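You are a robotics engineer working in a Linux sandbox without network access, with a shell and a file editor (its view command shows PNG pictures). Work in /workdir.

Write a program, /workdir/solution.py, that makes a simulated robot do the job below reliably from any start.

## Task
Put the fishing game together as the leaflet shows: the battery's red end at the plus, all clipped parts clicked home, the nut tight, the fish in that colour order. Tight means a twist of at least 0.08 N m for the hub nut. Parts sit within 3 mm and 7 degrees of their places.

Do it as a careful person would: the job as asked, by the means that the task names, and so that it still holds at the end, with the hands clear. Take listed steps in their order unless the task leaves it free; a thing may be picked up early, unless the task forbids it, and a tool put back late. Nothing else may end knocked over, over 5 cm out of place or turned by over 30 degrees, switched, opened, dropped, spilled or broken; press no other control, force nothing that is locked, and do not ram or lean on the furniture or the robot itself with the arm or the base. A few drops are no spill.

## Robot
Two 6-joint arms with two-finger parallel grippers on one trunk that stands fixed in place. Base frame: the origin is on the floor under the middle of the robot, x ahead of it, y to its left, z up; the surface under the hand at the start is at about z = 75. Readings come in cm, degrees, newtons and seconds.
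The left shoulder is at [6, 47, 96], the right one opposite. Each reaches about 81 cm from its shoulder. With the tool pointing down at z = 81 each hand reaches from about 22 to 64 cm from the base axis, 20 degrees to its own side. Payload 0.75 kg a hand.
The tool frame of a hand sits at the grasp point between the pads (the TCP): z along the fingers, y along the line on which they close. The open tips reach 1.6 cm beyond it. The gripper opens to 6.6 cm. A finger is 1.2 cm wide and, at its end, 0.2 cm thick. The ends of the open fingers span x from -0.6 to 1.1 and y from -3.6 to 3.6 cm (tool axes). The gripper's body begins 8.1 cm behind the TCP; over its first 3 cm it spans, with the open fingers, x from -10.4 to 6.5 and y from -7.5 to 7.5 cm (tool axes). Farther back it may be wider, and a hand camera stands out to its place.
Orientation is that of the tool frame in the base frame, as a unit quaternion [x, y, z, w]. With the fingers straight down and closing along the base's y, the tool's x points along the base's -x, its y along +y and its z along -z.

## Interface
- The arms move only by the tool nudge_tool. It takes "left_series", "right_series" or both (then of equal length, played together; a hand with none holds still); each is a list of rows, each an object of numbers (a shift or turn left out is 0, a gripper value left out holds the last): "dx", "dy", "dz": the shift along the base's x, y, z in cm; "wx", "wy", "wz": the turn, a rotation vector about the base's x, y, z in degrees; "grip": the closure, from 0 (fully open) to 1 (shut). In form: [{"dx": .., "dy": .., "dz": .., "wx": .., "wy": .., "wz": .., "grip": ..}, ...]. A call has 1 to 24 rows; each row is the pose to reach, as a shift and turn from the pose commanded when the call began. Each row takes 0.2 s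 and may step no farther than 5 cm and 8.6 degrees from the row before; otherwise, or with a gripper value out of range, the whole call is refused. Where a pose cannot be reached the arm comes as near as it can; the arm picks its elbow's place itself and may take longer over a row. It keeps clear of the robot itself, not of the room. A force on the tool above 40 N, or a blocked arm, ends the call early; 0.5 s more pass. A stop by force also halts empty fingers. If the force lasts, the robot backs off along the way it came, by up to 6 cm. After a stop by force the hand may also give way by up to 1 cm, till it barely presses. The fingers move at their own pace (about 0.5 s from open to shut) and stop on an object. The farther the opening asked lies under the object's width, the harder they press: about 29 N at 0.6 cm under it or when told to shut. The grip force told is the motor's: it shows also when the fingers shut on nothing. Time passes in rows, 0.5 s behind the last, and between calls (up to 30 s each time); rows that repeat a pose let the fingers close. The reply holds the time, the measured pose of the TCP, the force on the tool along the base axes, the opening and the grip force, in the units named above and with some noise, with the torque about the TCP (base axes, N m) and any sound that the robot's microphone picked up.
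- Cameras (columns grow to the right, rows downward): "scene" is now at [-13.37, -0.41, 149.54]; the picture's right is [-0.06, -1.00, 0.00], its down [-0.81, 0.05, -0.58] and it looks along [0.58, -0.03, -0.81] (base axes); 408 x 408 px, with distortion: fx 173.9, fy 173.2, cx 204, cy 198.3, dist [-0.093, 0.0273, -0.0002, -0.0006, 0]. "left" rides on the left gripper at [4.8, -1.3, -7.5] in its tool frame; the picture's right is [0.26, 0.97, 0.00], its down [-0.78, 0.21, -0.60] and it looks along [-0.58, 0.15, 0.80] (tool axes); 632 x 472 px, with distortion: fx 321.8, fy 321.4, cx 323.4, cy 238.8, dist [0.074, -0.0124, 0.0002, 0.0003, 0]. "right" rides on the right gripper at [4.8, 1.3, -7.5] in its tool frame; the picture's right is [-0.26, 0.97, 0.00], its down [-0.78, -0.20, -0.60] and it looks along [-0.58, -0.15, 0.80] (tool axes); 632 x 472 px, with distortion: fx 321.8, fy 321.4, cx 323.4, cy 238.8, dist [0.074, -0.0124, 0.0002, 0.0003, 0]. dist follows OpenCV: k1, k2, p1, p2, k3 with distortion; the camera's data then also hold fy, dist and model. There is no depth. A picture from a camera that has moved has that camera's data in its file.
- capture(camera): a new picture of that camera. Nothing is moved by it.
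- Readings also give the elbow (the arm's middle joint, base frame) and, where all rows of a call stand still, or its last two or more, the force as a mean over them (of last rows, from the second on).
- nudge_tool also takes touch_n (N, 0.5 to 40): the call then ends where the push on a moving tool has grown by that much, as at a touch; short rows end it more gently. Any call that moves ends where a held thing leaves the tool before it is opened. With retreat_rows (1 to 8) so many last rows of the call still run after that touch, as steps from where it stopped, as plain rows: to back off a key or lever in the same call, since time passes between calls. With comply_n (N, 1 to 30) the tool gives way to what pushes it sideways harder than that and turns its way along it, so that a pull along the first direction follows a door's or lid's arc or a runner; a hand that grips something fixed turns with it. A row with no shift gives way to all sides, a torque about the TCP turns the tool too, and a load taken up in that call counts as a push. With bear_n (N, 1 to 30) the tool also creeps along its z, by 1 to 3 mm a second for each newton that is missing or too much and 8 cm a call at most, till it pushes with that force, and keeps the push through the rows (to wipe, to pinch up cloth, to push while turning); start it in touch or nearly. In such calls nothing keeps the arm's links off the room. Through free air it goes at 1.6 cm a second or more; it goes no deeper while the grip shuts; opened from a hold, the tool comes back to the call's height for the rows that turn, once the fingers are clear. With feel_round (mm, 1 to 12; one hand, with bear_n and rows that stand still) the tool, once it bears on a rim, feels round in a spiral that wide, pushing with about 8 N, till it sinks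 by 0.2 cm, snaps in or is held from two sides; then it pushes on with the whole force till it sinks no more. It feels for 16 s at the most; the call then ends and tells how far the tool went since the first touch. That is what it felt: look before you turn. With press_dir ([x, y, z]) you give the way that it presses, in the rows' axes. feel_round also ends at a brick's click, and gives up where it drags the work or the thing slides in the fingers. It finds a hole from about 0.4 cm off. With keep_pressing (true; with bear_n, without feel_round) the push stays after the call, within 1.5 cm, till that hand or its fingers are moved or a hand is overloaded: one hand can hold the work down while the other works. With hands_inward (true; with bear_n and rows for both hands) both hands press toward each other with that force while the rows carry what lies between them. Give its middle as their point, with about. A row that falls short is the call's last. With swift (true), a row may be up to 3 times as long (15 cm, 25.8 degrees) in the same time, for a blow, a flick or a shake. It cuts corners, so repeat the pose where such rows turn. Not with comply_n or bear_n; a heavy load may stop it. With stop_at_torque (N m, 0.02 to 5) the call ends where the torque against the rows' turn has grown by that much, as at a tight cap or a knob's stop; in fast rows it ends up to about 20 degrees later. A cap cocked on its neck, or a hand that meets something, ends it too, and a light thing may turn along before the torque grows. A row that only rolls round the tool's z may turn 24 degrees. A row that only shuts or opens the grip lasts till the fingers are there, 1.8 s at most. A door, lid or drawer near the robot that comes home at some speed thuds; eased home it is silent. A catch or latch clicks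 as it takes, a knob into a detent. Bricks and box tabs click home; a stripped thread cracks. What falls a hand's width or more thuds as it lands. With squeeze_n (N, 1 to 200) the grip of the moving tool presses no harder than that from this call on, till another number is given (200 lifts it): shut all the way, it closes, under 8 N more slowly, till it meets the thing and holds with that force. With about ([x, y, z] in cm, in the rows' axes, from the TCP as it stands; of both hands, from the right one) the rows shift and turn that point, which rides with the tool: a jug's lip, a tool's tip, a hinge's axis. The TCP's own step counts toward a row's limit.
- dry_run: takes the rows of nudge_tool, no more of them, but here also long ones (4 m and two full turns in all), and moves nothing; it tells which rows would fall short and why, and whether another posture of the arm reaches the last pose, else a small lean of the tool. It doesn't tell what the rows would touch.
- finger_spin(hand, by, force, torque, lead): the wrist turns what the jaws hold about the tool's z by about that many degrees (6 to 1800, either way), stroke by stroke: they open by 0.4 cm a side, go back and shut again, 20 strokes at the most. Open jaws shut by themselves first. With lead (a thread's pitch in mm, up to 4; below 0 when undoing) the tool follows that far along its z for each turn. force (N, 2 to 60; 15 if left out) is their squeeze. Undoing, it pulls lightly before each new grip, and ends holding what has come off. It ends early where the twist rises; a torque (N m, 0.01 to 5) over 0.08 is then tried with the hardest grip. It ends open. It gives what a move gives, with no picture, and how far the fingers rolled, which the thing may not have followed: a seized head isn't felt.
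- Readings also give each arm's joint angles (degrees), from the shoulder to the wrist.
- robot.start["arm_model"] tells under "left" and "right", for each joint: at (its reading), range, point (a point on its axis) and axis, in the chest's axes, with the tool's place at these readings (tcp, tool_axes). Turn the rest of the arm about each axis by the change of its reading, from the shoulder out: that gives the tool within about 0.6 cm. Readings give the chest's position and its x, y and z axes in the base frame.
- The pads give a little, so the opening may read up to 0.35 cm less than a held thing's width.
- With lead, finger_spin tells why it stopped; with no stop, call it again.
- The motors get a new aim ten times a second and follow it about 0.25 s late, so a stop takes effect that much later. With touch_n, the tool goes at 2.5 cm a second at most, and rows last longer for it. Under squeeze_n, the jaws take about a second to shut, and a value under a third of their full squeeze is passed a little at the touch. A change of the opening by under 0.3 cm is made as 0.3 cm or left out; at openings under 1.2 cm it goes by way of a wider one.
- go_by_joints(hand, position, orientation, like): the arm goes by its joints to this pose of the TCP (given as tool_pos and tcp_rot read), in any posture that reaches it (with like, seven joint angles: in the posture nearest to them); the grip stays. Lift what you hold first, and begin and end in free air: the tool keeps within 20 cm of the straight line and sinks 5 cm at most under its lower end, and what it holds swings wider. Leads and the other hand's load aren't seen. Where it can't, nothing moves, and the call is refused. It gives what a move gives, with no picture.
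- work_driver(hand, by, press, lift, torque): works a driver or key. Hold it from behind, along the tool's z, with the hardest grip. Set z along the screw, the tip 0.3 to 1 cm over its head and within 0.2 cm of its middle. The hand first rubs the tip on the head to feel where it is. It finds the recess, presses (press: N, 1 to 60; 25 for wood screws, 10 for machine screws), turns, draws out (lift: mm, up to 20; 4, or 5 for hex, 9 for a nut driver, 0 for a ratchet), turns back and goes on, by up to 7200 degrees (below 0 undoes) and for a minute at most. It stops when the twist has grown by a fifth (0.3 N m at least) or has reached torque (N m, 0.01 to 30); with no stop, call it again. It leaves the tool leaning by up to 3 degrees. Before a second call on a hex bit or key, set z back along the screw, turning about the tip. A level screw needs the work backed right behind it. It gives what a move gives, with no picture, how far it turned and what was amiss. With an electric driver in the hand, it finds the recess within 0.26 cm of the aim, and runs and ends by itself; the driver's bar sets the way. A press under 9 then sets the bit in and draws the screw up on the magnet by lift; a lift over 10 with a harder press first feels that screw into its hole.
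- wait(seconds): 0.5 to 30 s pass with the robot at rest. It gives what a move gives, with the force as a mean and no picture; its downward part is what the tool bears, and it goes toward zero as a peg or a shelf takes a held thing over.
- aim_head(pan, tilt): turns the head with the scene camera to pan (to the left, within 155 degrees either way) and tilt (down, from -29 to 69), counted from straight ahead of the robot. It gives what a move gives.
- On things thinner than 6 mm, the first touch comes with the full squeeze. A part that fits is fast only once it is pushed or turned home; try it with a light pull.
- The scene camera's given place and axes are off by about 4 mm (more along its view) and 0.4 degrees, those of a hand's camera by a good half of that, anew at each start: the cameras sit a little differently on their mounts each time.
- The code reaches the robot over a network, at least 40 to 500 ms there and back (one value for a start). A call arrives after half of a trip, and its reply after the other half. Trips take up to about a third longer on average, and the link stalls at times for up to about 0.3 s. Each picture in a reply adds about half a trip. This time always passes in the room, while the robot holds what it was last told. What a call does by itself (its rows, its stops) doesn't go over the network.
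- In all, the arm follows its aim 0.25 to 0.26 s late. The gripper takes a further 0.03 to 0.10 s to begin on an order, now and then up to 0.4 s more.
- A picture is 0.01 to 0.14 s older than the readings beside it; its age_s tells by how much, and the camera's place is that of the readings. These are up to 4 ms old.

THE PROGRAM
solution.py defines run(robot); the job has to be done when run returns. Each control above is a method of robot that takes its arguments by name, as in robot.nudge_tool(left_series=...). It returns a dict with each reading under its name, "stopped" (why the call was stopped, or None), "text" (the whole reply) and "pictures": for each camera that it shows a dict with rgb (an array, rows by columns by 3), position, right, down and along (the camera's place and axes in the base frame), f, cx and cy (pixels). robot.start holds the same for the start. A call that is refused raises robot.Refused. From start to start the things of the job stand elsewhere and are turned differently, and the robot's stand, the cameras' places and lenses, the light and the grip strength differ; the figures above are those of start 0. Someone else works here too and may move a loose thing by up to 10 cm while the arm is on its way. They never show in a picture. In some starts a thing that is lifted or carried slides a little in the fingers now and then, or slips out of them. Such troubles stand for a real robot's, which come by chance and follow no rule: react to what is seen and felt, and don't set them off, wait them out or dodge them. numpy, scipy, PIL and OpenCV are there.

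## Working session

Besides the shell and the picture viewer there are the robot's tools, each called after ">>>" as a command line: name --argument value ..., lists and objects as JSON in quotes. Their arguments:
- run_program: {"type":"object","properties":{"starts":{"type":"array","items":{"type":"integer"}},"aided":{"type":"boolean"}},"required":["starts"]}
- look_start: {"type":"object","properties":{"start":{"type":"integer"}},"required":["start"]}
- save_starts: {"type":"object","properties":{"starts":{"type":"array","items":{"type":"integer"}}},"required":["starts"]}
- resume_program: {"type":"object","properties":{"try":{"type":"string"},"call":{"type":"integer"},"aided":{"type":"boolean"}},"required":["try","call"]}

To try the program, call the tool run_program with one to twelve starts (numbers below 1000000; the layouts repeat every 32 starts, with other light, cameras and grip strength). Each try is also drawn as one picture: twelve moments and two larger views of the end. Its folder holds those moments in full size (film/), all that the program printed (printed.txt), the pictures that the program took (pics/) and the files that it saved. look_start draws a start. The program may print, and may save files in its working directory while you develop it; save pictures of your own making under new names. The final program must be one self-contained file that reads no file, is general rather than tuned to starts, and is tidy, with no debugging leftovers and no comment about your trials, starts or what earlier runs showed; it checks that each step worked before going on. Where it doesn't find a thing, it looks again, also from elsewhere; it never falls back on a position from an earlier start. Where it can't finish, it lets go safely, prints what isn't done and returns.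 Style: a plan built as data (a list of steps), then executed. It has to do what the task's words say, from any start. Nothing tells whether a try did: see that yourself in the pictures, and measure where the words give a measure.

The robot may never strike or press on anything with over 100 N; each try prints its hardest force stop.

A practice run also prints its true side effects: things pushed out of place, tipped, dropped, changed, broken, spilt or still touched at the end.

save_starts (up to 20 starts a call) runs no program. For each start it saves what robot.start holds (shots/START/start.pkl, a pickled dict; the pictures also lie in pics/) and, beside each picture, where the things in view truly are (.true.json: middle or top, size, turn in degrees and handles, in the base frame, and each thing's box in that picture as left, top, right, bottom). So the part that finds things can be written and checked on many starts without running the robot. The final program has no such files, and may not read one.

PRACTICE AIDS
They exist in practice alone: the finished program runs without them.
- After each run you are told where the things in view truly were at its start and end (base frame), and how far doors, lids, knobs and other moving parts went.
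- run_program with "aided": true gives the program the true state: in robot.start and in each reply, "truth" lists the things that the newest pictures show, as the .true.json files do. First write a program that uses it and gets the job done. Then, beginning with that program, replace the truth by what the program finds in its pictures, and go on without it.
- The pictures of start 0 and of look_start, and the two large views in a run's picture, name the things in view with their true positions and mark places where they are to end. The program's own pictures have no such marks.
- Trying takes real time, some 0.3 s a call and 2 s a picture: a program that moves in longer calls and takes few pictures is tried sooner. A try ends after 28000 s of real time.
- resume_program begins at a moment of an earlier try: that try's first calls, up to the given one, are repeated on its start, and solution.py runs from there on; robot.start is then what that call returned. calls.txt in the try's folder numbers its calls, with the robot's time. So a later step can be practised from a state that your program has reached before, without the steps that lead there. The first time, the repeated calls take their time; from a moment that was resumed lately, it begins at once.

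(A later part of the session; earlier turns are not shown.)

```bash
cd /workdir; cat src/e_parts.py src/ef_finding.py; cat ih.py t48.py
```

```text
# ---------------------------------------------------------------- the parts, and how they can be held

Grips = namedtuple('Grips', 'tools widths costs')


def grips(*families):
    """Tool poses in a part's frame. A family: points between the pads (best first), closing line, width, leans."""
    found = []
    for points, closing, width, leans in families:
        for (rank, point), lean, sign in itertools.product(enumerate(points), leans, (1, -1)):
            approach = turn(closing * lean * DEG) @ -(X if closing[2] else Z)
            rotation = np.c_[np.cross(sign * closing, approach), sign * closing, approach]
            found.append((pose(point - rotation @ PAD, rotation), width, .4 * rank))
    return Grips(*map(np.array, zip(*found)))


# How a part is spotted: its paints, the first being that of the patch which gives it away; how far along its z that
# patch lies, and its radius; the tilts (in degrees) at which it lies; how far it may lean; how many guesses to keep
# for each of these; and changes of pose that leave its bulk much the same.
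Marks = namedtuple('Marks', 'paints middle radius lies leans guesses twins')


def turns_about(axis, degrees, point=np.zeros(3)):
    rotations = about(axis, np.array(degrees) * DEG)
    return pose(point - rotations @ point, rotations)


ITSELF, END_FOR_END = turns_about(1, [0]), turns_about(1, [0, 180])
UPRIGHT, LYING = 0 * Y, 90 * Y


class Kind:
    """A sort of part. fold: how many turns about its z leave it alike, 0 for a round part; rests: the tilts at which
    it can be set down."""

    def __init__(self, name, shape, fold, rests, marks, grips):
        self.name, self.shape, self.fold, self.marks, self.grips = name, shape, fold, marks, grips
        self.round, self.mark = not fold, marks.middle * Z
        self.span = norm(shape.corners - self.mark).max()
        self.turns = turns_about(2, [0] if fold else np.arange(0, 360, 7.5))
        self.rests = [self.resting(turn(tilt * DEG)) for tilt in rests]
        self.points = shape.points[::len(shape.points) // 150 + 1]

    def resting(self, rotation):
        """Its pose on level ground, where the first two of its solids bear it."""
        return pose(-Z * min((solid.corners @ rotation[2]).min() for solid in self.shape.solids[:2]), rotation)

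    def plain(self, where):
        """Of the poses that look the same, a round part's with its y level, another's that is turned least."""
        axis = where[:3, 2]
        if self.fold:
            alike = where @ turns_about(2, range(0, 360, 360 // self.fold))
            return alike[alike[:, 0, 0].argmax()]
        if abs(axis[2]) > .995:
            return where
        level = unit(np.cross(Z, axis))
        return pose(where[:3, 3], np.c_[np.cross(level, axis), level, axis])

    def unlikeness(self, poses, other):
        """The angle by which poses differ from another."""
        return angle_between(poses[..., :3, 2], other[:3, 2]) if self.round else norm(gap(poses, other)[..., 3:])


ANY_LEAN, HALF_LEANS, SIDE_LEANS = range(-180, 180, 10), range(0, 181, 10), range(40, 141, 10)
KINDS = {kind.name: kind for kind in [
    Kind('battery', BATTERY, 0, [LYING], Marks((RED, BLACK), 1.65, .8, [LYING], 40, 1, ITSELF),
         grips(([0 * Z], Y, 1.4, SIDE_LEANS))),
    Kind('motor', MOTOR, 1, [UPRIGHT, LYING, -LYING],
         Marks((STEEL, CREAM), -.45, 1.4, [UPRIGHT, 162 * X], 180, 2, turns_about(1, [0, 90, 180, 270], -.455 * Z)),
         grips(([(0, .5, -.3), (0, .9, -.1)], X, 2.2, ANY_LEAN), ([(0, 0, -.55), (0, 0, -.3)], Y, 4, ANY_LEAN))),
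    Kind('cog', COG, 0, [UPRIGHT, LYING], Marks((ORANGE,), -.15, 1, [UPRIGHT, 86 * Y], 180, 1, END_FOR_END),
         grips(([-.2 * Z, -.05 * Z, .1 * Z, -.4 * Z], Y, 2.4, HALF_LEANS), ([0 * Z], Z, 1.2, [0]))),
    Kind('housing', HOUSING, 1, [UPRIGHT, 90 * X],
         Marks((GREEN, LIME), 0, 3, [UPRIGHT, 180 * X, 90 * X], 45, 3, turns_about(2, [0, 180])),
         grips(([(0, 0, .1), (0, 0, .5), (0, 1.4, .2), (0, -1.4, .2)], X, 5.9, ANY_LEAN))),
    Kind('turntable', TURNTABLE, 9, [UPRIGHT],
         Marks((TEAL,), -.6, 7, [UPRIGHT], 25, 1, turns_about(2, range(0, 40, 8))),
         grips(*[([.8 * Z], heading(a * DEG), 3.2, range(0, 51, 10)) for a in range(0, 360, 15)])),
    Kind('nut', NUT, 0, [UPRIGHT, LYING], Marks((WHITE,), .1, 1.2, [UPRIGHT, 86 * Y], 180, 1, END_FOR_END),
         grips(([.2 * Z, .4 * Z], Y, 2.6, HALF_LEANS), ([0 * Z], Z, 1.4, [0]))),
    *[Kind(f'{name} fish', fish_shape(paint), 0, [UPRIGHT, LYING],
           Marks((paint,), .3, 1.3, [UPRIGHT, 86 * Y], 180, 1, END_FOR_END),
           grips(([.6 * Z, 1.1 * Z], Y, 2.6, HALF_LEANS), ([.04 * Z], Z, 3.5, [0])))
      for name, paint in (('red', RED), ('yellow', YELLOW), ('white', WHITE))],
    Kind('rod', ROD, 0, [LYING],
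         Marks((ORANGE,), -5.5, 1.2, [LYING], 20, 1, shifted(np.eye(4), np.outer([-1, 0, 1], Z))),
         grips(([-5.35 * Z], Y, 1.2, SIDE_LEANS))),
]}


class Part:
    """One part: where it is, how well the pictures agreed with that, and the step that has put it in place."""

    def __init__(self, kind, where, score):
        self.kind, self.where, self.score = kind, where, score
        self.placed, self.clicked = None, False

    @property
    def body(self):
        return self.kind.shape, self.where

    @property
    def place(self):
        return self.where[:3, 3]


# ---------------------------------------------------------------- choosing arm, grip and way

Leg = namedtuple('Leg', 'arm grip tool width stop')
REGRIP_COST, TIP_ROOM = 4, .12


def opened(width, play):
    return min(width + 2 * play, WIDEST)


def way_out(tool):
    """Upward, as nearly as the pads allow."""
    return unit(Z - tool[:3, 1] * tool[2, 1])


def strain(arm, tools):
    """How awkward these tool poses are for the arm; infinite where it can't take them and rise from them."""
    low, high = arm.angles_for(tools), arm.angles_for(shifted(tools, 4 * Z))
    slack = np.minimum(low - JOINT_RANGE[:, 0], JOINT_RANGE[:, 1] - low)
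    cost = (np.clip(1 - slack / (np.array([20, 10, 14, 70, 20, 40]) * DEG), 0, None) ** 2).sum(-1) * 2
    return np.where(in_range(low) & in_range(high), cost, np.inf)


def holds(arms, kind, grips, where, terrain, play, least=TIP_ROOM):
    """For each arm and grip: the cost of holding a part at this pose, and the tool pose that costs least."""
    tools = kind.plain(where) @ kind.turns[:, None] @ grips.tools
    tilt, sway = angle_between(tools[..., :3, 2], -Z), abs(tools[..., 2, 1])
    costs = np.full((len(arms), *tilt.shape), np.inf)
    chosen = (tilt < 75 * DEG) & (sway < .7)
    for cost, arm in zip(costs, arms):
        cost[chosen] = strain(arm, tools[chosen])
    costs += (tilt / (30 * DEG)) ** 2 + (sway / .4) ** 2 + grips.costs
    for width in np.unique(grips.widths):
        chosen = np.isfinite(costs).any(0) & (grips.widths == width)
        bare, fair, ample = (terrain.hand_room(tools[chosen], opened(width, play), extra) for extra in (-1, 0, 1))
        costs[:, chosen] += np.where(bare < least, np.inf, (ample < TIP_ROOM) * 1.5 + (fair < TIP_ROOM) * 6)
    best = costs.argmin(1)
    return costs.min(1).ravel(), tools[best, np.arange(best.shape[1])].reshape(-1, 4, 4)


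def stopovers(kind, terrain, count=10):
    """Poses in which a part can be set down on level places of the table, the board and the base, spread far apart."""
    spots = np.stack(np.meshgrid(np.arange(-13, 12.), np.arange(-43, 44.), [0]), -1).reshape(-1, 3)
    spots[:, 2] = terrain.height(spots)
    spots = spots[abs(spots[:, 2:] - [0, BOARD_TOP, BASE_TOP]).min(1) < .08]
    footprint = np.r_[kind.points, kind.shape.inner, kind.shape.scatter(.3, .8)]
    for rest in kind.rests:
        for attitude in turns_about(2, range(0, 360, 360 if kind.round and rest[2, 2] > .99 else 30)) @ rest:
            heights = terrain.height(spots[:, None] + carry(attitude, footprint), 0)
            free = spots[(abs(heights - spots[:, 2:]) < .08).all(1)]
            apart = np.full(len(free), 7.)
            for _ in range(count):
                if len(free) and apart.max() > 3:
                    spot = free[np.argmax(apart - .01 * norm(free - [-5.5, -3, BASE_TOP]))]
                    apart = np.minimum(apart, norm(free - spot))
                    yield shifted(attitude, spot)


def choose_leg(arms, part, goal, terrain, failed=()):
    """How to take the part next, and where to set it down if it can't go to its goal in one grip; None if there is no
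    way. Grips like those that have failed count for worse."""
    kind = part.kind
    taking, tools = holds(arms, kind, kind.grips, part.where, terrain, .4)
    for grip in failed:
        taking += np.tile(1.5 * (norm(gap(kind.grips.tools, grip)[:, 3:]) < 25 * DEG), len(arms))
    direct = onward = 1.5 * holds(arms, kind, kind.grips, goal, terrain, .25)[0]
    if (taking + direct).min() > taking.min() + direct.min() + REGRIP_COST or np.isinf(taking + direct).all():
        stops = list(stopovers(kind, terrain))
        halting = np.array([holds(arms, kind, kind.grips, stop, terrain, .4)[0] for stop in stops] + [direct + np.inf])
        for _ in range(3):
            by_stop = halting + (halting + onward).min(1)[:, None] + REGRIP_COST
            onward = np.minimum(direct, by_stop.min(0))
    best = (taking + onward).argmin()
    if np.isinf(taking[best] + onward[best]):
        return None
    arm, grip = divmod(best, len(kind.grips.widths))
    stop = stops[by_stop[:, best].argmin()] if onward[best] < direct[best] else None
    print('leg', kind.name, arms[arm].name, 'cost', round(taking[best], 1), round(onward[best], 1), 'tilt', round(angle_between(tools[best][:3, 2], -Z) / DEG), None if stop is None else (stop[:3, 3].round(1), stop[:3, 2].round(1)), file=LOG)
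    return Leg(arms[arm], kind.grips.tools[grip], tools[best], kind.grips.widths[grip], stop)


# ---------------------------------------------------------------- finding the parts

SURE = .45
FLOOR = Shape(BOARD.solids[:2] + BASE.solids, spacing=5)
BARE = Terrain([(FLOOR, np.eye(4))])


def votes(views, low, high, cell, paints):
    """For each cell of a box and each paint: how well the views, the near and steep ones most, show it there."""
    cells = np.stack(np.meshgrid(*[np.arange(a, b, cell) for a, b in zip(low, high)], indexing='ij'), -1)
    flat = cells.reshape(-1, 3)
    total, weight = np.zeros((len(flat), len(paints)), np.float32), np.full((len(flat), 1), .25, np.float32)
    for view in views:
        pixels, sight = view.project(flat), view.where[:3, 3] - flat
        seen = np.flatnonzero(view.shows(pixels) & (norm(sight) < 45))
        column, row = (pixels[seen] + .5).astype(int).T
        share = (np.minimum(25 / norm(sight[seen]), 1.2) ** 2 * unit(sight[seen])[:, 2].clip(0))[:, None]
        features = view.features(view.image[row, column])[:, None]
        total[seen] += share * likeness(features, list(paints)) * unlike_wood(features)
        weight[seen] += share
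    return cells, (total / weight).reshape(*cells.shape[:3], -1)


def patches(cells, vote, radius):
    """The places where a vote stands out in a circle of about this radius, the clearest first."""
    size = radius / (cells[1, 0, 0, 0] - cells[0, 0, 0, 0])
    inner, outer = (gaussian_filter(vote, (k * size, k * size, 1.2), mode='nearest') for k in (.5, 1.5))
    relief = inner - outer
    peaks = (relief == maximum_filter(relief, (2 * int(size) + 1, 2 * int(size) + 1, 99))) & (relief > .07)
    return cells[peaks][np.argsort(-relief[peaks])]


def best_views(views, point, count):
    """Near views that show the point, from directions that differ."""
    views = [view for view in views if view.shows(view.project(point + .8 * np.r_[np.eye(3), -np.eye(3)])).all()]
    sights = np.array([view.where[:3, 3] - point for view in views]).reshape(-1, 3)
    merits, chosen = unit(sights)[:, 2].clip(0, .75) / norm(sights) ** 2, []
    while len(chosen) < min(count, len(views)):
        chosen.append(merits.argmax())
        merits *= np.minimum(angle_between(sights, sights[chosen[-1]]) / (35 * DEG), 1) ** 2 - 1e-6
    return [views[k] for k in chosen]


def guesses(kind, spot, views, ground):
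    """Poses in which the part fills the room that has its colours and no more, for each way in which it can lie or
    lean. It lies no lower than on the bare board and no higher than on the ground with all that stands there."""
    marks, rng = kind.marks, np.random.default_rng(0)
    cell, reach = max(.2, kind.span / 40), np.array([kind.span + 2, kind.span + 2, 4.5])
    grid = np.pad(votes(views, spot - reach, spot + reach, cell, marks.paints)[1].max(-1), 1)
    inner, shell = kind.shape.inner, kind.shape.scatter(.1, .6)
    strides = .4 + .12 * kind.shape.size * (kind.span > 5)

    def rises(poses):
        return [-terrain.headroom(poses, kind.points, None) for terrain in (BARE, ground)]

    def filling(poses, points):
        index = ((carry(poses, points) - spot + reach) / cell + 1.5).astype(int).clip(0, np.subtract(grid.shape, 1))
        return grid[index[..., 0], index[..., 1], index[..., 2]].mean(-1)

    def search(attitudes, count, axes):
        poses = pose(spot + rng.normal(size=(len(attitudes), 3)) * [.3, .3, 1] - attitudes @ kind.mark, attitudes)
        for scale, spare in ((1, 3), (.7, 2), (.5, 1), (.3, 1), (.15, 1), (0, 1)):
            poses = shifted(poses, np.clip(0, *rises(poses))[:, None] * Z)
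            merits = filling(poses, inner) - .7 * filling(poses, shell)
            poses, kept = poses[np.argsort(-merits)], []
            while len(poses) and len(kept) < count * spare:
                kept.append(poses[0])
                poses = poses[kind.unlikeness(poses, poses[0]) > 35 * DEG]
            twists = rng.normal(size=(50, 6)) * scale * (np.arange(50) > 0)[:, None]
            marked = np.array(kept)[:, None] @ shifted(np.eye(4), kind.mark + twists[:, :3] * strides)
            turns = Rotation.from_rotvec(twists[:, 3:] * axes * min(.3, .5 / kind.span)).as_matrix()
            poses = (pose(marked[..., :3, 3], turns @ marked[..., :3, :3]) @ pose(-kind.mark)).reshape(-1, 4, 4)
        return [(merits.max(), where) for where in kept]

    yaws = about(2, np.arange(0, 360, 3) * DEG)
    found = [guess for tilt in marks.lies for guess in search(yaws @ turn(tilt * DEG), marks.guesses, Z)]
    attitudes = Rotation.random(6000, 0).as_matrix()
    leaning = abs(angle_between(attitudes[:, :, 2], Z) - norm(marks.lies[0]) * DEG) < marks.leans * DEG
    found += search(attitudes[leaning][:400 * marks.guesses], 2 * marks.guesses, 1)
    least = max(.6 * max(merit for merit, _ in found), .12)
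    for where in [where @ twin for merit, where in found if merit > least for twin in marks.twins]:
        lowest, highest = rises(where)
        for rise in np.linspace(lowest, highest, min(int((highest - lowest) / .5 + 1.5), 4)):
            yield shifted(where, rise * Z)


def fill(shape, where, views, others=()):
    """How well the pixels on which the shape should show have its paints."""
    total = count = 0
    for view in views:
        pixels = view.project(carry(where, shape.inner))
        pixels = pixels[view.shows(pixels)]
        rays, eye = view.rays(pixels), view.where[:3, 3]
        depth, paint, _ = cast([(shape, where)], eye, rays)
        shown = (paint >= 0) & (depth < cast(others, eye, rays)[0])
        if shown.any():
            features = view.features(view.colours(pixels[shown]))
            total += likeness(features, paint[shown]) @ unlike_wood(features)
            count += shown.sum()
    return total / (count + 5)


def sighting(kind, starts, views, others):
    """The best fit from these first guesses, and from poses about it if it leaves a doubt. Its score also tells how
    well the colours agree, and that the part does not reach into what it lies on."""
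    spread, rng = leeway([.4, .4, .15], np.array([8, 8, 12]) * min(1, 3 / kind.span)), np.random.default_rng(0)

    def merit(fit):
        return fit.score / (1 + 10 * FLOOR.contains(carry(fit.where, kind.points), -.25).mean())

    fits, score, reaches = [], 0, (7, 4) if kind.span < 5 else (16, 8, 4)
    for _ in range(3):
        rough = sorted((fit_pose(kind.shape, where, views, spread, reaches, most=80) for where in starts), key=merit)
        fits += [fit_pose(kind.shape, fit.where, views, spread, (5, 3, 3), others) for fit in rough[-3:]]
        best, before = max(fits, key=merit), score
        score = merit(best) * fill(kind.shape, best.where, views, others)
        if not max(.12, before + .02) < score < SURE + .05:
            break
        twists = rng.normal(size=(16, 6)) * np.repeat([.1, min(.4, .8 / kind.span)], 3)
        starts = [best.where @ twin @ twisted(twist) for twist, twin in zip(twists, itertools.cycle(kind.marks.twins))]
    return Part(kind, kind.plain(best.where), score * min(.5 + len(views) / 6, 1))


def overlap(a, b):
    """Whether two parts take up the same room. One that is in place has openings for others."""
    def within(one, other):
        return other.kind.shape.contains(carry(inverse(other.where) @ one.where, one.kind.shape.inner)).mean()
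    return max(within(a, b), within(b, a)) > (.4 if a.placed or b.placed else .12)


def on_table(places, margin=0):
    return (places[..., 0] > TABLE_EDGE - margin) & ~CLUTTER.contains(places, -margin)


def pick(sightings, wanted, known, least):
    """The best sightings, no more of a kind than wanted and none in the room of another."""
    found, wanted = [], list(wanted)
    for one in sorted(sightings, key=lambda one: -one.score):
        if one.score > least and one.kind in wanted and not any(overlap(one, other) for other in known + found):
            wanted.remove(one.kind)
            found.append(one)
    return found


def sightings(wanted, views, low, high, fixed, known):
    """Where these kinds of parts may be in a box of the work frame. known: the other parts."""
    kinds = sorted(dict.fromkeys(wanted), key=lambda kind: -kind.span)
    paints = sorted({kind.marks.paints[0] for kind in kinds})
    cells, vote = votes(views, low, high, .5, paints)
    ground, seen = Terrain(fixed + [part.body for part in known]), []
    vote *= ((cells[..., 2] > BARE.height(cells)) & (cells[..., 2] < ground.height(cells, 2) + 3.5))[..., None]
    for kind in kinds:
        spots = patches(cells, vote[..., paints.index(kind.marks.paints[0])], kind.marks.radius)
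        tried = 0
        for spot in spots[on_table(spots, .5)]:
            sure = pick(seen, wanted, known, SURE)
            if tried == 10 or [one.kind for one in sure].count(kind) == wanted.count(kind):
                break
            seeing = best_views(views, spot, 6)
            taken = any(one.kind.shape.contains(carry(inverse(one.where), spot[None]), .3) for one in known + sure
                        if one.kind.marks.paints[0] in (*kind.marks.paints, WHITE, STEEL))
            starts = [] if taken or not seeing else list(guesses(kind, spot, seeing, ground))
            if starts:
                seen.append(sighting(kind, starts, seeing[:4], fixed + [one.body for one in known + sure]))
                tried += 1
    return [one for one in seen if on_table(one.place)]


"""ih.py : collect the in-hand pictures of recorded runs -> v/IH_<run>.pkl (list of carries)"""
from snap import *
import glob
def collect(name):
    R=Run(name); L=R.L; out=[]; fetch=None; job=None
    for x in R.S:
        if x['tag']=='fetch': job=R.job(x)
        if x['tag']!='refit' or job is None or len(x['views'])!=1: continue
        n0=x['views'][0][0]; h=L[n0][1]['camera']; g=None
        for n in range(n0+1,min(n0+14,len(L))):
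            if L[n][0]=='capture': break
            if L[n][1].get('squeeze_n')==200 and h+'_series' in L[n][1]: g=n
        if g is None or L[g][2][h+'_width']<.5: continue
        arm=[a for a in job.arms if a.name==h][0]; job.parts=R.parts(x['parts']); part=job.parts[x['part']]; v0=R.views(x)[0]; arm.tint=v0.tint
        def pic(n):
            arm.read(L[n-1][2] if 'left_width' in L[n-1][2] else L[n-2][2])
            class Rb: capture=staticmethod(lambda **k:rec.unpack(L[n][2]))
            arm.robot=Rb; return arm.picture()
        v=pic(n0); arm.follow_base(v.where@inverse(v0.where))
        try: job.refit(part,[v0],*x['args'])
        except Trouble: continue
        arm.read(L[g][2]); held=inverse(arm.tool)@part.where; seq=[]
        for n in range(g+1,len(L)):
            c,k,r=L[n]
            if h+'_width' in r and (r[h+'_grasp_force']<3 or r[h+'_width']<.5): break
            if c=='capture' and k['camera']==h:
                v=pic(n); tool=arm.tool; place=(tool@held)[:3,3]
                base=fit_pose(FIXTURE,np.eye(4),[v],leeway([.15,.15,.01],[.02,.02,.3]),(12,6,3),[o.body for o in job.parts if norm(o.place[:2])<16 and o is not part]+[(part.kind.shape,tool@held)],500)
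                if base.score>.35 and norm(place[:2])<14: arm.follow_base(base.where); arm.place(v)
                T=[t for t in r.get('truth') or [] if TRUE.get(t['name'])==part.kind.name]; B=[t for t in r.get('truth') or [] if t['name']=='game base']
                o=np.r_[B[0]['centre'][:2],75] if B else x['o']
                T=[(np.array(t['centre'])-o,t['tilt'],t['yaw']) for t in T]
                if not T: continue
                t=min(T,key=lambda t:norm(t[0]-place))
                v.image=cv2.imencode('.png',v.image)[1]; v.open=cv2.imencode('.png',v.open)[1]; v.arm=None
                seq.append(dict(n=n,view=v,tool=arm.tool,true=t,base=bool(B)))
        if seq: out.append(dict(run=name,kind=part.kind.name,held=held,width=L[g][2][h+'_width'],seq=seq,others=[(p.kind.name,p.where) for p in job.parts if p is not part]))
    pickle.dump(out,open(f'v/IH_{name}.pkl','wb')); return out
def load(pre=''):
    for f in sorted(glob.glob(f'v/IH_{pre}*.pkl')):
        for c in pickle.load(open(f,'rb')): yield c
def view(s):
    import copy
    v=copy.copy(s['view']); v.image=cv2.imdecode(v.image,1); v.open=cv2.imdecode(v.open,0); return v
if __name__=='__main__':
    lib.LOG=open('/dev/null','w')
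    for pre in sys.argv[1:]:
        for d in sorted(glob.glob(f'runs/{pre}*')):
            t=time.time(); o=collect(os.path.basename(d)); print(d,len(o),sum(len(c['seq']) for c in o),round(time.time()-t),flush=True)
"""t48.py [kind..] : errors of the in-hand fits; FITS = candidates"""
from ih import *
import collections,multiprocessing as mp
def old(kind,tool,held,v,others):
    axes=np.kron(np.eye(2),tool[:3,:3]); S=((leeway([.15,.04,.06],[2,5,2]),(16,8,4,3)),(leeway([.4,.06,.5],[4,20,4]),(30,16,8,4,3)))
    firm,slid=(fit_pose(kind.shape,tool@held,[v],axes@sp@axes.T,re,others) for sp,re in S)
    return (slid if slid.score>firm.score+.06 else firm),(firm.score,slid.score)
def tilt(kind,w):
    a=angle_between(w[:3,2],Z)/DEG
    return abs(90-a) if kind.name in('battery','rod') else a
def one(a):
    c,f=a; kind=KINDS[c['kind']]; held=c['held']; out=[]
    for k,s in enumerate(c['seq']):
        v=view(s); prior=s['tool']@held; others=FIXED+[(KINDS[n].shape,w) for n,w in c['others'] if norm(w[:3,3]-prior[:3,3])<14]
        fit,sc=f(kind,s['tool'],held,v,others); held=inverse(s['tool'])@fit.where; t=s['true']
        tl=min(abs(tilt(kind,fit.where)-t[1]),abs(180-tilt(kind,fit.where)-t[1])); tp=min(abs(tilt(kind,prior)-t[1]),abs(180-tilt(kind,prior)-t[1]))
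        out.append((c['kind'].split()[-1],c['run'],s['n'],k,(fit.where[:3,3]-t[0]),tl,(prior[:3,3]-t[0]),tp,np.round(sc,2),s['base'],fit.where[:3,3],fit.score))
    return out
def test(f,kinds,show=.3,pre=''):
    C=[c for c in load(pre) if not kinds or c['kind'].split()[-1] in kinds]
    with mp.Pool(2) as p: O=[o for l in p.map(one,[(c,f) for c in C]) for o in l]
    for kind in dict.fromkeys(o[0] for o in O):
        K=[o for o in O if o[0]==kind]; e=np.array([norm(o[4]) for o in K]); xy=np.array([norm(o[4][:2]) for o in K]); ep=np.array([norm(o[6]) for o in K if o[3]==0]); tl=np.array([o[5] for o in K])
        print(kind,len(K),'err',np.percentile(e,[50,90,100]).round(2),'xy',np.percentile(xy,[50,90,100]).round(2),'tilt',np.percentile(tl,[50,90,100]).round(1),'first prior',np.percentile(ep,[50,90,100]).round(2),'score',np.percentile([o[11] for o in K],[0,10,50]).round(2))
        for o in K:
            if norm(o[4])>show or o[5]>6: print('   ',o[1],o[2],o[3],'err',o[4].round(2),round(o[5]),'prior',o[6].round(2),round(o[7]),o[8],'at',o[10].round(0),'' if o[9] else 'nobase')
    return O
if __name__=='__main__': test(old,sys.argv[1:])
```

```bash
cd /workdir; cat src/d_arm.py
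```

```text
# ---------------------------------------------------------------- room to move in

class Terrain:
    """The height of everything on the table, widened by several margins."""
    CELL, CORNER, SIZE = .1, np.array([-28., -62.]), (700, 1240)
    MARGINS = .1, .4, 1.3

    def __init__(self, bodies, ground=None):
        self.heights = np.zeros(self.SIZE, np.float32) if ground is None else ground.heights.copy()
        for shape, where in bodies:
            for solid in shape.solids:
                self.add(solid, where)
        self.widened = {}

    def add(self, solid, where):
        corners = (carry(where, solid.corners)[:, :2] - self.CORNER) / self.CELL
        low = np.clip(np.floor(corners.min(0)), 0, self.SIZE).astype(int)
        high = np.clip(np.ceil(corners.max(0)) + 1, 0, self.SIZE).astype(int)
        xs, ys = (np.arange(low[k], high[k]) * self.CELL + self.CORNER[k] - where[k, 3] for k in (0, 1))
        top, bottom = np.full((len(xs), len(ys)), 99.), np.full((len(xs), len(ys)), -99.)
        for (a, b, c), d in zip(solid.planes[:, :3] @ where[:3, :3].T, solid.planes[:, 3]):
            level = (.03 - d - a * xs[:, None] - b * ys) / (c if abs(c) > 1e-4 else 1e-4)
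            top, bottom = (np.minimum(top, level), bottom) if c > -1e-4 else (top, np.maximum(bottom, level))
        patch = self.heights[low[0]:high[0], low[1]:high[1]]
        np.maximum(patch, np.where(top >= bottom, top + where[2, 3] - .03, 0), out=patch)

    def height(self, points, level=None):
        if level is not None and level not in self.widened:
            across = 2 * round(self.MARGINS[level] / self.CELL) + 1
            self.widened[level] = cv2.dilate(self.heights, cv2.getStructuringElement(cv2.MORPH_ELLIPSE, (across,) * 2))
        cells = np.clip((points[..., :2] - self.CORNER) / self.CELL + .5, 0, np.subtract(self.SIZE, 1)).astype(int)
        return (self.heights if level is None else self.widened[level])[cells[..., 0], cells[..., 1]]

    def headroom(self, poses, points, level):
        points = carry(poses, points)
        return (points[..., 2] - self.height(points, level)).min(-1)

    def hand_room(self, poses, opening, extra=0):
        """How far the hand is above what lies under it; extra widens the margins."""
        parts = zip(hand_points(round(opening, 1)), (0, .3, 1))
        return np.min([self.headroom(poses, points, int(np.clip(level + extra, 0, 2))) - spare
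                       for level, (points, spare) in enumerate(parts)], 0)


# ---------------------------------------------------------------- the arms

UPPER_ARM, FOREARM, HAND = np.array([5.955, 0, 30]), 30., 20.
LONGEST = norm(UPPER_ARM) + FOREARM
JOINT_RANGE = np.array([(-170, 170), (-95, 67), (26, 170), (-160, 160), (12, 119), (-169, 169)]) * DEG
CAMERA_MOUNTS = {1: twisted(np.array([4.77, -1.27, -7.5, -.544, -.419, 1.264])),
                 -1: twisted(np.array([4.77, 1.27, -7.52, -.449, -.583, 1.76]))}
# How far the joints' zeros, the shoulder and the camera's mount may be off at first.
ERROR_SPREAD = np.r_[np.array([1, 1, 1, 3, 3, 3]) * DEG, 2, 2, 1, np.array([.6, .6, 3]) * DEG,
                     .2, .2, .5, np.array([.2, .2, .2]) * DEG]
STIFFNESS = np.array([1.3, 4, 4, 1.3, 1.3, 1.3]) * 100 / DEG
FINE_JOINTS = [1, 3, 4, 5]


def about(axis, angles):
    """Rotations about the x (0), y (1) or z (2) axis."""
    out = np.zeros(np.shape(angles) + (3, 3))
    a, b = (axis + 1) % 3, (axis + 2) % 3
    out[..., axis, axis] = 1
    out[..., a, a] = out[..., b, b] = np.cos(angles)
    out[..., b, a] = np.sin(angles)
    out[..., a, b] = -out[..., b, a]
    return out


def forward(q):
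    """The tool's pose, seen from the shoulder."""
    q = np.moveaxis(q, -1, 0)
    upper = about(2, q[0]) @ about(1, q[1])
    fore = upper @ about(1, q[2] - np.pi / 2)
    hand = fore @ about(0, q[3]) @ about(1, q[4]) @ about(0, q[5])
    return pose(upper @ UPPER_ARM + fore[..., 0] * FOREARM + hand[..., 0] * HAND, hand @ about(1, np.pi / 2))


def triangle_angle(a, b, opposite):
    return np.arccos(np.clip((a * a + b * b - opposite ** 2) / (2 * a * b), -1, 1))


def backward(tool):
    """Joint angles for tool poses seen from the shoulder; the elbow is straight where they are out of reach."""
    wrist = tool[..., :3, 3] - HAND * tool[..., :3, 2]
    a, b, c = norm(UPPER_ARM), FOREARM, np.minimum(norm(wrist), LONGEST - 1e-6)
    rise = np.arctan2(wrist[..., 2], norm(wrist[..., :2])) + triangle_angle(a, c, b)
    crook = np.arctan2(UPPER_ARM[0], UPPER_ARM[2])
    q0, q1 = np.arctan2(wrist[..., 1], wrist[..., 0]), np.pi / 2 - rise - crook
    q2 = np.pi - triangle_angle(a, b, c) + crook
    w = about(1, np.pi / 2 - q1 - q2) @ about(2, -q0) @ tool[..., :3, :3] @ about(1, -np.pi / 2)
    return np.stack([q0, q1, q2, np.arctan2(w[..., 1, 0], -w[..., 2, 0]), np.arccos(np.clip(w[..., 0, 0], -1, 1)),
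                     np.arctan2(w[..., 0, 1], w[..., 0, 2])], -1)


def slopes_of(q):
    """The tool's shift and turn for each joint's turn, a row for each joint."""
    return gap(forward(q + 1e-5 * np.eye(6)), forward(q)) / 1e-5


def in_range(q):
    return ((q > JOINT_RANGE[:, 0]) & (q < JOINT_RANGE[:, 1])).all(-1)


def lag(q, direction):
    """How far the soft joints stay behind their command: by weight, and by friction against their direction."""
    slope = q[..., 1] + q[..., 2] - np.pi / 2
    elbow = (UPPER_ARM[0] * np.cos(q[..., 1]) + UPPER_ARM[2] * np.sin(q[..., 1])) / 30
    fore = np.cos(slope)
    hand = (fore * np.cos(q[..., 4]) - np.sin(slope) * np.cos(q[..., 3]) * np.sin(q[..., 4])) / 3
    shoulder, nothing = 3 * elbow + 2 * fore + hand, np.zeros_like(fore)
    roll = -fore * np.sin(q[..., 3]) * np.sin(q[..., 4]) / 3
    bend = (fore * np.cos(q[..., 3]) * np.cos(q[..., 4]) - np.sin(slope) * np.sin(q[..., 4])) / 3
    weight = np.stack([nothing, .47 + .232 * shoulder, .28 * (2 * fore + hand), 2 * roll, 1.35 * bend, nothing], -1)
    friction = np.array([.28, .06, .36, .09, .05, .33]) + shoulder[..., None] * np.array([0, .155, 0, 0, 0, 0])
    return (friction * direction - weight) * DEG


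def tool_rotation(yaw, lean=0., sway=0.):
    """Fingers down with the camera toward the robot, then leaning away from the camera, sideways, and turned."""
    return about(2, yaw) @ about(1, -lean) @ about(0, sway) @ np.diag([-1., 1, -1])


class Arm:
    """One arm: where its hand truly is in the work frame, and how to get it somewhere."""

    def __init__(self, robot, name, stand):
        self.robot, self.name = robot, name
        self.side = 1 if name == 'left' else -1
        self.shoulder = np.array([6, 47 * self.side, 96.])
        self.stand = stand @ pose(self.shoulder)
        self.set_errors(np.zeros(18))
        self.sightings, self.biases, self.tint = [], [np.zeros(3)], np.zeros(3, np.float32)
        self.read(robot.start)
        self.load = self.work = None
        self.anchor()

    def set_errors(self, errors):
        self.errors = errors
        self.frame = self.stand @ twisted(errors[6:12])
        self.mount = CAMERA_MOUNTS[self.side] @ twisted(errors[12:])

    def follow_base(self, where):
        """The base was seen at this pose, where the work frame has to have it at its origin."""
        self.stand = inverse(where) @ self.stand
        self.set_errors(self.errors)

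    def read(self, reply):
        """Join the rounded readings of the joints and of the tool's pose."""
        self.reply, self.opening = reply, reply[self.name + '_width']
        self.told = pose(reply[self.name + '_tool_pos'] - self.shoulder,
                         Rotation.from_quat(reply[self.name + '_tcp_rot']).as_matrix())
        joints = np.delete(reply[self.name + '_joint angles'], 2) * DEG * [-self.side, 1, 1, -self.side, 1, -self.side]
        weights = np.repeat([.07, .7], 3)
        slopes = slopes_of(joints) * weights
        joints += np.linalg.solve(slopes @ slopes.T + np.eye(6), slopes @ (gap(self.told, forward(joints)) * weights))
        self.angles = backward(shifted(forward(joints), -np.median(self.biases[-15:], 0)))

    def tool_at(self, angles):
        return self.frame @ forward(angles + self.errors[:6])

    def angles_for(self, tool):
        return backward(inverse(self.frame) @ tool) - self.errors[:6]

    @property
    def tool(self):
        return self.tool_at(self.angles)

    @property
    def tuned(self):
        return len(self.sightings) > 6

    def call(self, control, **arguments):
        """Use a control of the robot, take in its readings, and listen for the click of the part at work."""
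        try:
            self.read(getattr(self.robot, control)(**arguments))
        except self.robot.Refused as refusal:
            raise Trouble(f'{control} was refused: {refusal}') from None
        if self.work and any(sound in self.reply.get('heard', '') for sound in ('snap', 'click')):
            self.work.clicked = True
        return self.reply

    def follow(self, path, opening=None, free=True, extra=0, **options):
        """Send the joints along a path of rows, each commanded ahead by their lag. free: it ends without touch."""
        directions, last = [], self.angles
        for angles in path:
            moving = abs(angles - last) > .03 * DEG
            self.direction = np.where(moving, np.sign(angles - last), self.direction)
            last = np.where(moving, angles, last)
            directions.append(self.direction)
        arrived = self.send(path + lag(path, np.array(directions)) + extra, opening, **options)
        if arrived and free:
            self.rebase(self.doubt)
        return arrived

    def bend(self, angles, point):
        """How far the command has to lead the joints for each newton straight down at a point of the tool."""
        slopes, lever = slopes_of(angles), forward(angles)[:3, :3] @ point
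        return -(slopes[:, :3] + np.cross(slopes[:, 3:], lever)) @ self.frame[2, :3] / STIFFNESS

    def press(self, goal, force, point=PAD):
        """Go to a tool pose and push straight down there, with so many newtons at a point of the tool."""
        path = self.line(goal, .25)
        forces = np.r_[np.zeros(len(path)), np.linspace(0, force, int(force / 5) + 2)[1:], force]
        path = path[np.minimum(np.arange(len(forces)), len(path) - 1)]
        return self.follow(path, free=False, extra=np.outer(forces, self.bend(path[-1], point)))

    def relax(self, opening=None, **options):
        """Command the pose that the hand has, so that it neither pushes nor creeps."""
        self.direction = np.zeros(6)
        self.send([self.angles + lag(self.angles, 0)], opening, **options)

    def anchor(self):
        """Relax by an absolute command, after which the command is known exactly."""
        self.direction = np.zeros(6)
        self.rebase()
        tool, self.doubt = forward(self.aim), .35
        self.call('go_by_joints', hand=self.name, like=self.reply[self.name + '_joint angles'],
                  position=(tool[:3, 3] + self.shoulder + np.median(self.biases[-15:], 0)).tolist(),
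                  orientation=Rotation.from_matrix(tool[:3, :3]).as_quat().tolist())

    def send(self, aims, opening=None, **options):
        """Command these joint angles row by row; False if the arm fell short or made a stop that was asked for."""
        corners = np.array([self.aim, *aims])
        steps = gap(forward(corners[1:]), forward(corners[:-1]))
        counts = np.maximum(norm(steps[:, :3]) / 4.5, norm(steps[:, 3:]) / (8 * DEG)).astype(int) + 1
        aims = np.concatenate([np.linspace(a, b, count + 1)[1:] for a, b, count in zip(corners, corners[1:], counts)])
        for first in range(0, len(aims), 24):
            steps = gap(forward(aims[first:first + 24]), forward(self.aim)) / np.repeat([1, DEG], 3)
            rows = [dict(zip(('dx', 'dy', 'dz', 'wx', 'wy', 'wz'), step)) for step in steps.tolist()]
            if opening is not None:
                rows = [dict(row, grip=float(np.clip(1 - opening / WIDEST, 0, 1))) for row in rows]
            self.call('nudge_tool', **{self.name + '_series': rows}, **options)
            self.aim = aims[first + len(rows) - 1]
            stopped = self.reply['stopped']
            if stopped or 'out of reach' in self.reply['text']:
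                print('  STOP', stopped, [l for l in self.reply['text'].splitlines() if 'reach' in l], file=LOG)
                self.anchor()
                if stopped and not options.keys() & {'stop_at_torque', 'touch_n'}:
                    raise Trouble(f'the {self.name} arm {stopped}')
                return False
        return True

    def miss(self, goal, point):
        """From a point that rides with the tool to where it would be with the tool at the goal."""
        return (carry(goal, point[None]) - carry(self.tool, point[None]))[0]

    def line(self, goal, step):
        """Rows straight to a tool pose."""
        start = self.tool
        shift, twist = goal[:3, 3] - start[:3, 3], turn_vector(goal[:3, :3] @ start[:3, :3].T)
        count = int(max(norm(shift) / step, norm(twist) / (5 * DEG)) + .99) or 1
        return self.angles_for(np.array([shifted(spun(start, twist * k / count), shift * k / count)
                                         for k in range(1, count + 1)]))

    def glide(self, goal, step=1., opening=None, **options):
        return self.follow(self.line(goal, step), opening, **options)

    def fine_turns(self, angles, point, shift, roll=0.):
        """The turns of the joints that shift a point of the tool and roll it. Only the shoulder's pitch and the
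        wrist take part: the other joints stick and jump, so they are left at rest."""
        tool, slopes = self.tool_at(angles), slopes_of(angles + self.errors[:6])[FINE_JOINTS]
        shifts, turns = slopes[:, :3] @ self.frame[:3, :3].T, slopes[:, 3:] @ self.frame[:3, :3].T
        out = np.zeros(6)
        out[FINE_JOINTS] = np.linalg.solve(np.c_[shifts + np.cross(turns, tool[:3, :3] @ point), turns @ tool[:3, 2]].T,
                                           np.r_[shift, roll])
        return out

    def inch(self, goal, point, way=Z, **options):
        """Bring a point of the tool exactly to where the goal has it: first across this way, then along it."""
        path, end, drop = [self.angles], carry(goal, point[None])[0], self.miss(goal, point) @ way
        for share in np.linspace(1, 0, int(abs(drop) / .25) + 2)[1:]:
            tool = self.tool_at(path[-1])
            shift = end - share * drop * way - carry(tool, point[None])[0]
            path.append(path[-1] + self.fine_turns(path[-1], point, shift, gap(goal, tool)[3:] @ tool[:3, 2]))
        self.direction[[0, 2]] = 0
        return self.follow(np.array(path[1:]), **options)

    def rub(self, shift, point):
        """Shift a point of the tool slowly, and keep the push that it has."""
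        self.send(self.aim + np.linspace(0, self.fine_turns(self.angles, point, shift), 4)[1:])

    def approach(self, goal, point):
        """Come down to a tool pose in steps that get finer."""
        self.glide(shifted(goal, .7 * Z), .5)
        for height in (.3, 0):
            self.inch(shifted(goal, height * Z), point)

    def grip(self, opening, **options):
        """Move the fingers while the arm rests."""
        if self.direction.any():
            self.relax(opening, **options)
        self.send([self.aim], opening, **options)

    def twist(self):
        """The mean torque that the wrist bears against a clockwise turn about the vertical, with its own friction."""
        torques = [self.call('wait', seconds=.5)[self.name + '_torque'] for _ in range(2)]
        print([round(float(t @ self.told[:3, 2] / self.told[2, 2]), 2) for t in torques], end='', file=LOG)
        return np.mean(torques, 0) @ self.told[:3, 2] / self.told[2, 2]

    def rebase(self, share=1):
        """The joints tell where the command stands: believe them by this share, and less so the next time."""
        told = self.angles + lag(self.angles, self.direction)
        self.aim = told if share == 1 else self.aim + share * (told - self.aim)
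        self.doubt = max(share / (1 + share), .35)

    def paced(self, corners, stride=3.5):
        """Rows along a line through these joint angles, easing in and out."""
        corners = np.array(corners)
        shares = np.linspace(0, len(corners) - 1, 20 * len(corners))

        def along(at):
            return np.stack([np.interp(at, np.arange(len(corners)), column) for column in corners.T], -1)

        tools = forward(along(shares))
        turns = Rotation.from_matrix(tools[1:, :3, :3] @ tools[:-1, :3, :3].transpose(0, 2, 1)).magnitude()
        effort = np.maximum(norm(np.diff(tools[:, :3, 3], axis=0)) / stride, turns / (6.3 * DEG))
        effort = np.r_[0, np.cumsum(effort + 1e-9)]
        count = int(effort[-1] + 2.5)
        speeds = np.minimum(np.minimum(np.arange(1, count + 1) / 1.5, np.arange(count, 0, -1) / 2.5), 1)
        return along(np.interp(np.cumsum(speeds) / speeds.sum() * effort[-1], effort, shares))

    def raised(self, angles, height):
        """The same hand higher up, drawn in as far as the reach demands."""
        tool = shifted(forward(angles), Z * height)
        wrist = tool[:3, 3] - HAND * tool[:3, 2]
        excess = norm(wrist[:2]) - np.sqrt(max((LONGEST - 1) ** 2 - wrist[2] ** 2, 1))
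        return backward(shifted(tool, -max(excess, 0) * unit(wrist * [1, 1, 0]))) if height else angles

    def travel(self, goal, terrain, load=None, opening=None):
        """Go to these joint angles over everything in the way; load: points of a held thing in the tool frame."""
        def clear(angles):
            tools, widths = self.tool_at(angles), (self.opening, opening or self.opening)
            room = np.minimum(*(terrain.hand_room(tools, width, 2) for width in widths))
            return (room if load is None else np.minimum(room, terrain.headroom(tools, load, 2))).min() > 1.2

        lifts = [next((h for h in range(12) if clear(self.raised(end, h))), 12) for end in (self.angles, goal)]
        for extra in (0, 1.5, 3, 5, 8, 12, 18):
            tops = [self.raised(end, lift + extra) for end, lift in zip((self.angles, goal), lifts)]
            if clear(np.linspace(*tops, 40)):
                break
        path = self.paced([self.angles, *tops, goal])
        if not (self.follow(path, opening) or self.follow(self.paced([self.angles, tops[1], goal]), opening)):
            raise Trouble(f'the {self.name} arm does not get where it should')

    def picture(self):
        """A view from the hand's camera, with the fingers masked out."""
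        shot = self.robot.capture(camera=self.name)['pictures'][self.name]
        told = shifted(camera_pose(shot), -self.shoulder) @ inverse(CAMERA_MOUNTS[self.side])
        if angle_between(told[:3, 2], self.told[:3, 2]) < .15 * DEG:
            self.biases.append(self.told[:3, 3] - told[:3, 3])
        view = View(shot, None, self.tint)
        self.angles = backward(told)
        view.arm, view.angles = self, self.angles
        self.place(view)
        view.where, placed = self.mount, view.where
        for side, span in itertools.product((1, -1), zip(FINGER[:-1, 0], FINGER[1:, 0])):
            corners = [(x, side * y, z) for z in span for x, y in itertools.product(*finger_section(z, self.opening))]
            outline = cv2.convexHull(view.project(np.array(corners)).clip(-4000, 4000).astype(np.int32))
            cv2.fillConvexPoly(view.open, outline, 0)
        view.open, view.where = cv2.erode(view.open, np.ones((7, 7), np.uint8)), placed
        return view

    def place(self, view):
        view.where = self.tool_at(view.angles) @ self.mount

    def sight(self, view, fit):
        """Take in where a picture showed the base, and work out the arm's errors anew."""
        information = fit.firmness @ np.linalg.inv(np.eye(6) + leeway(.02, .03) @ fit.firmness)
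        values, vectors = np.linalg.eigh(information)
        self.sightings.append((view.angles, view.where, fit.where, (vectors * np.sqrt(values.clip(0))).T))
        angles, assumed, seen, roots = map(np.array, zip(*self.sightings))

        def misfits(errors):
            self.set_errors(errors)
            expected = assumed @ inverse(self.tool_at(angles) @ self.mount)
            return np.r_[(roots @ gap(expected, seen)[..., None]).ravel(), errors / ERROR_SPREAD]

        loss = 'cauchy' if self.tuned else 'linear'
        self.set_errors(least_squares(misfits, self.errors, x_scale=ERROR_SPREAD, loss=loss, f_scale=3, max_nfev=8).x)
        self.place(view)

    def viewpoint(self, target, yaw, lean, distance, terrain, sway=0):
        """Joint angles for looking at the target, as nearly as can be from the side asked for."""
        offsets = np.array(list(itertools.product(range(-90, 91, 15), range(-30, 51, 8), (1, .85, 1.15, 1.35, 1.6))))
        tools = pose(rotation=tool_rotation(yaw + offsets[:, 0] * DEG, lean + offsets[:, 1] * DEG, sway))
        cameras = tools @ self.mount
        sight = unit(cameras[:, :3, :3] @ [0, -.3, 1])
        tools = shifted(tools, target - cameras[:, :3, 3] - distance * offsets[:, 2:] * sight)
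        angles = self.angles_for(tools)
        cost = (offsets[:, 0] / 30) ** 2 + (offsets[:, 1] / 15) ** 2 + (np.log(offsets[:, 2]) / .2) ** 2
        for k in np.argsort(cost):
            if in_range(angles[k]) and terrain.hand_room(tools[k], WIDEST, 2) > 1.5:
                return angles[k]
        return None

    def bearing(self, point):
        """The direction in which the arm reaches toward a point."""
        offset = point - self.frame[:3, 3]
        return np.arctan2(offset[1], offset[0])
```

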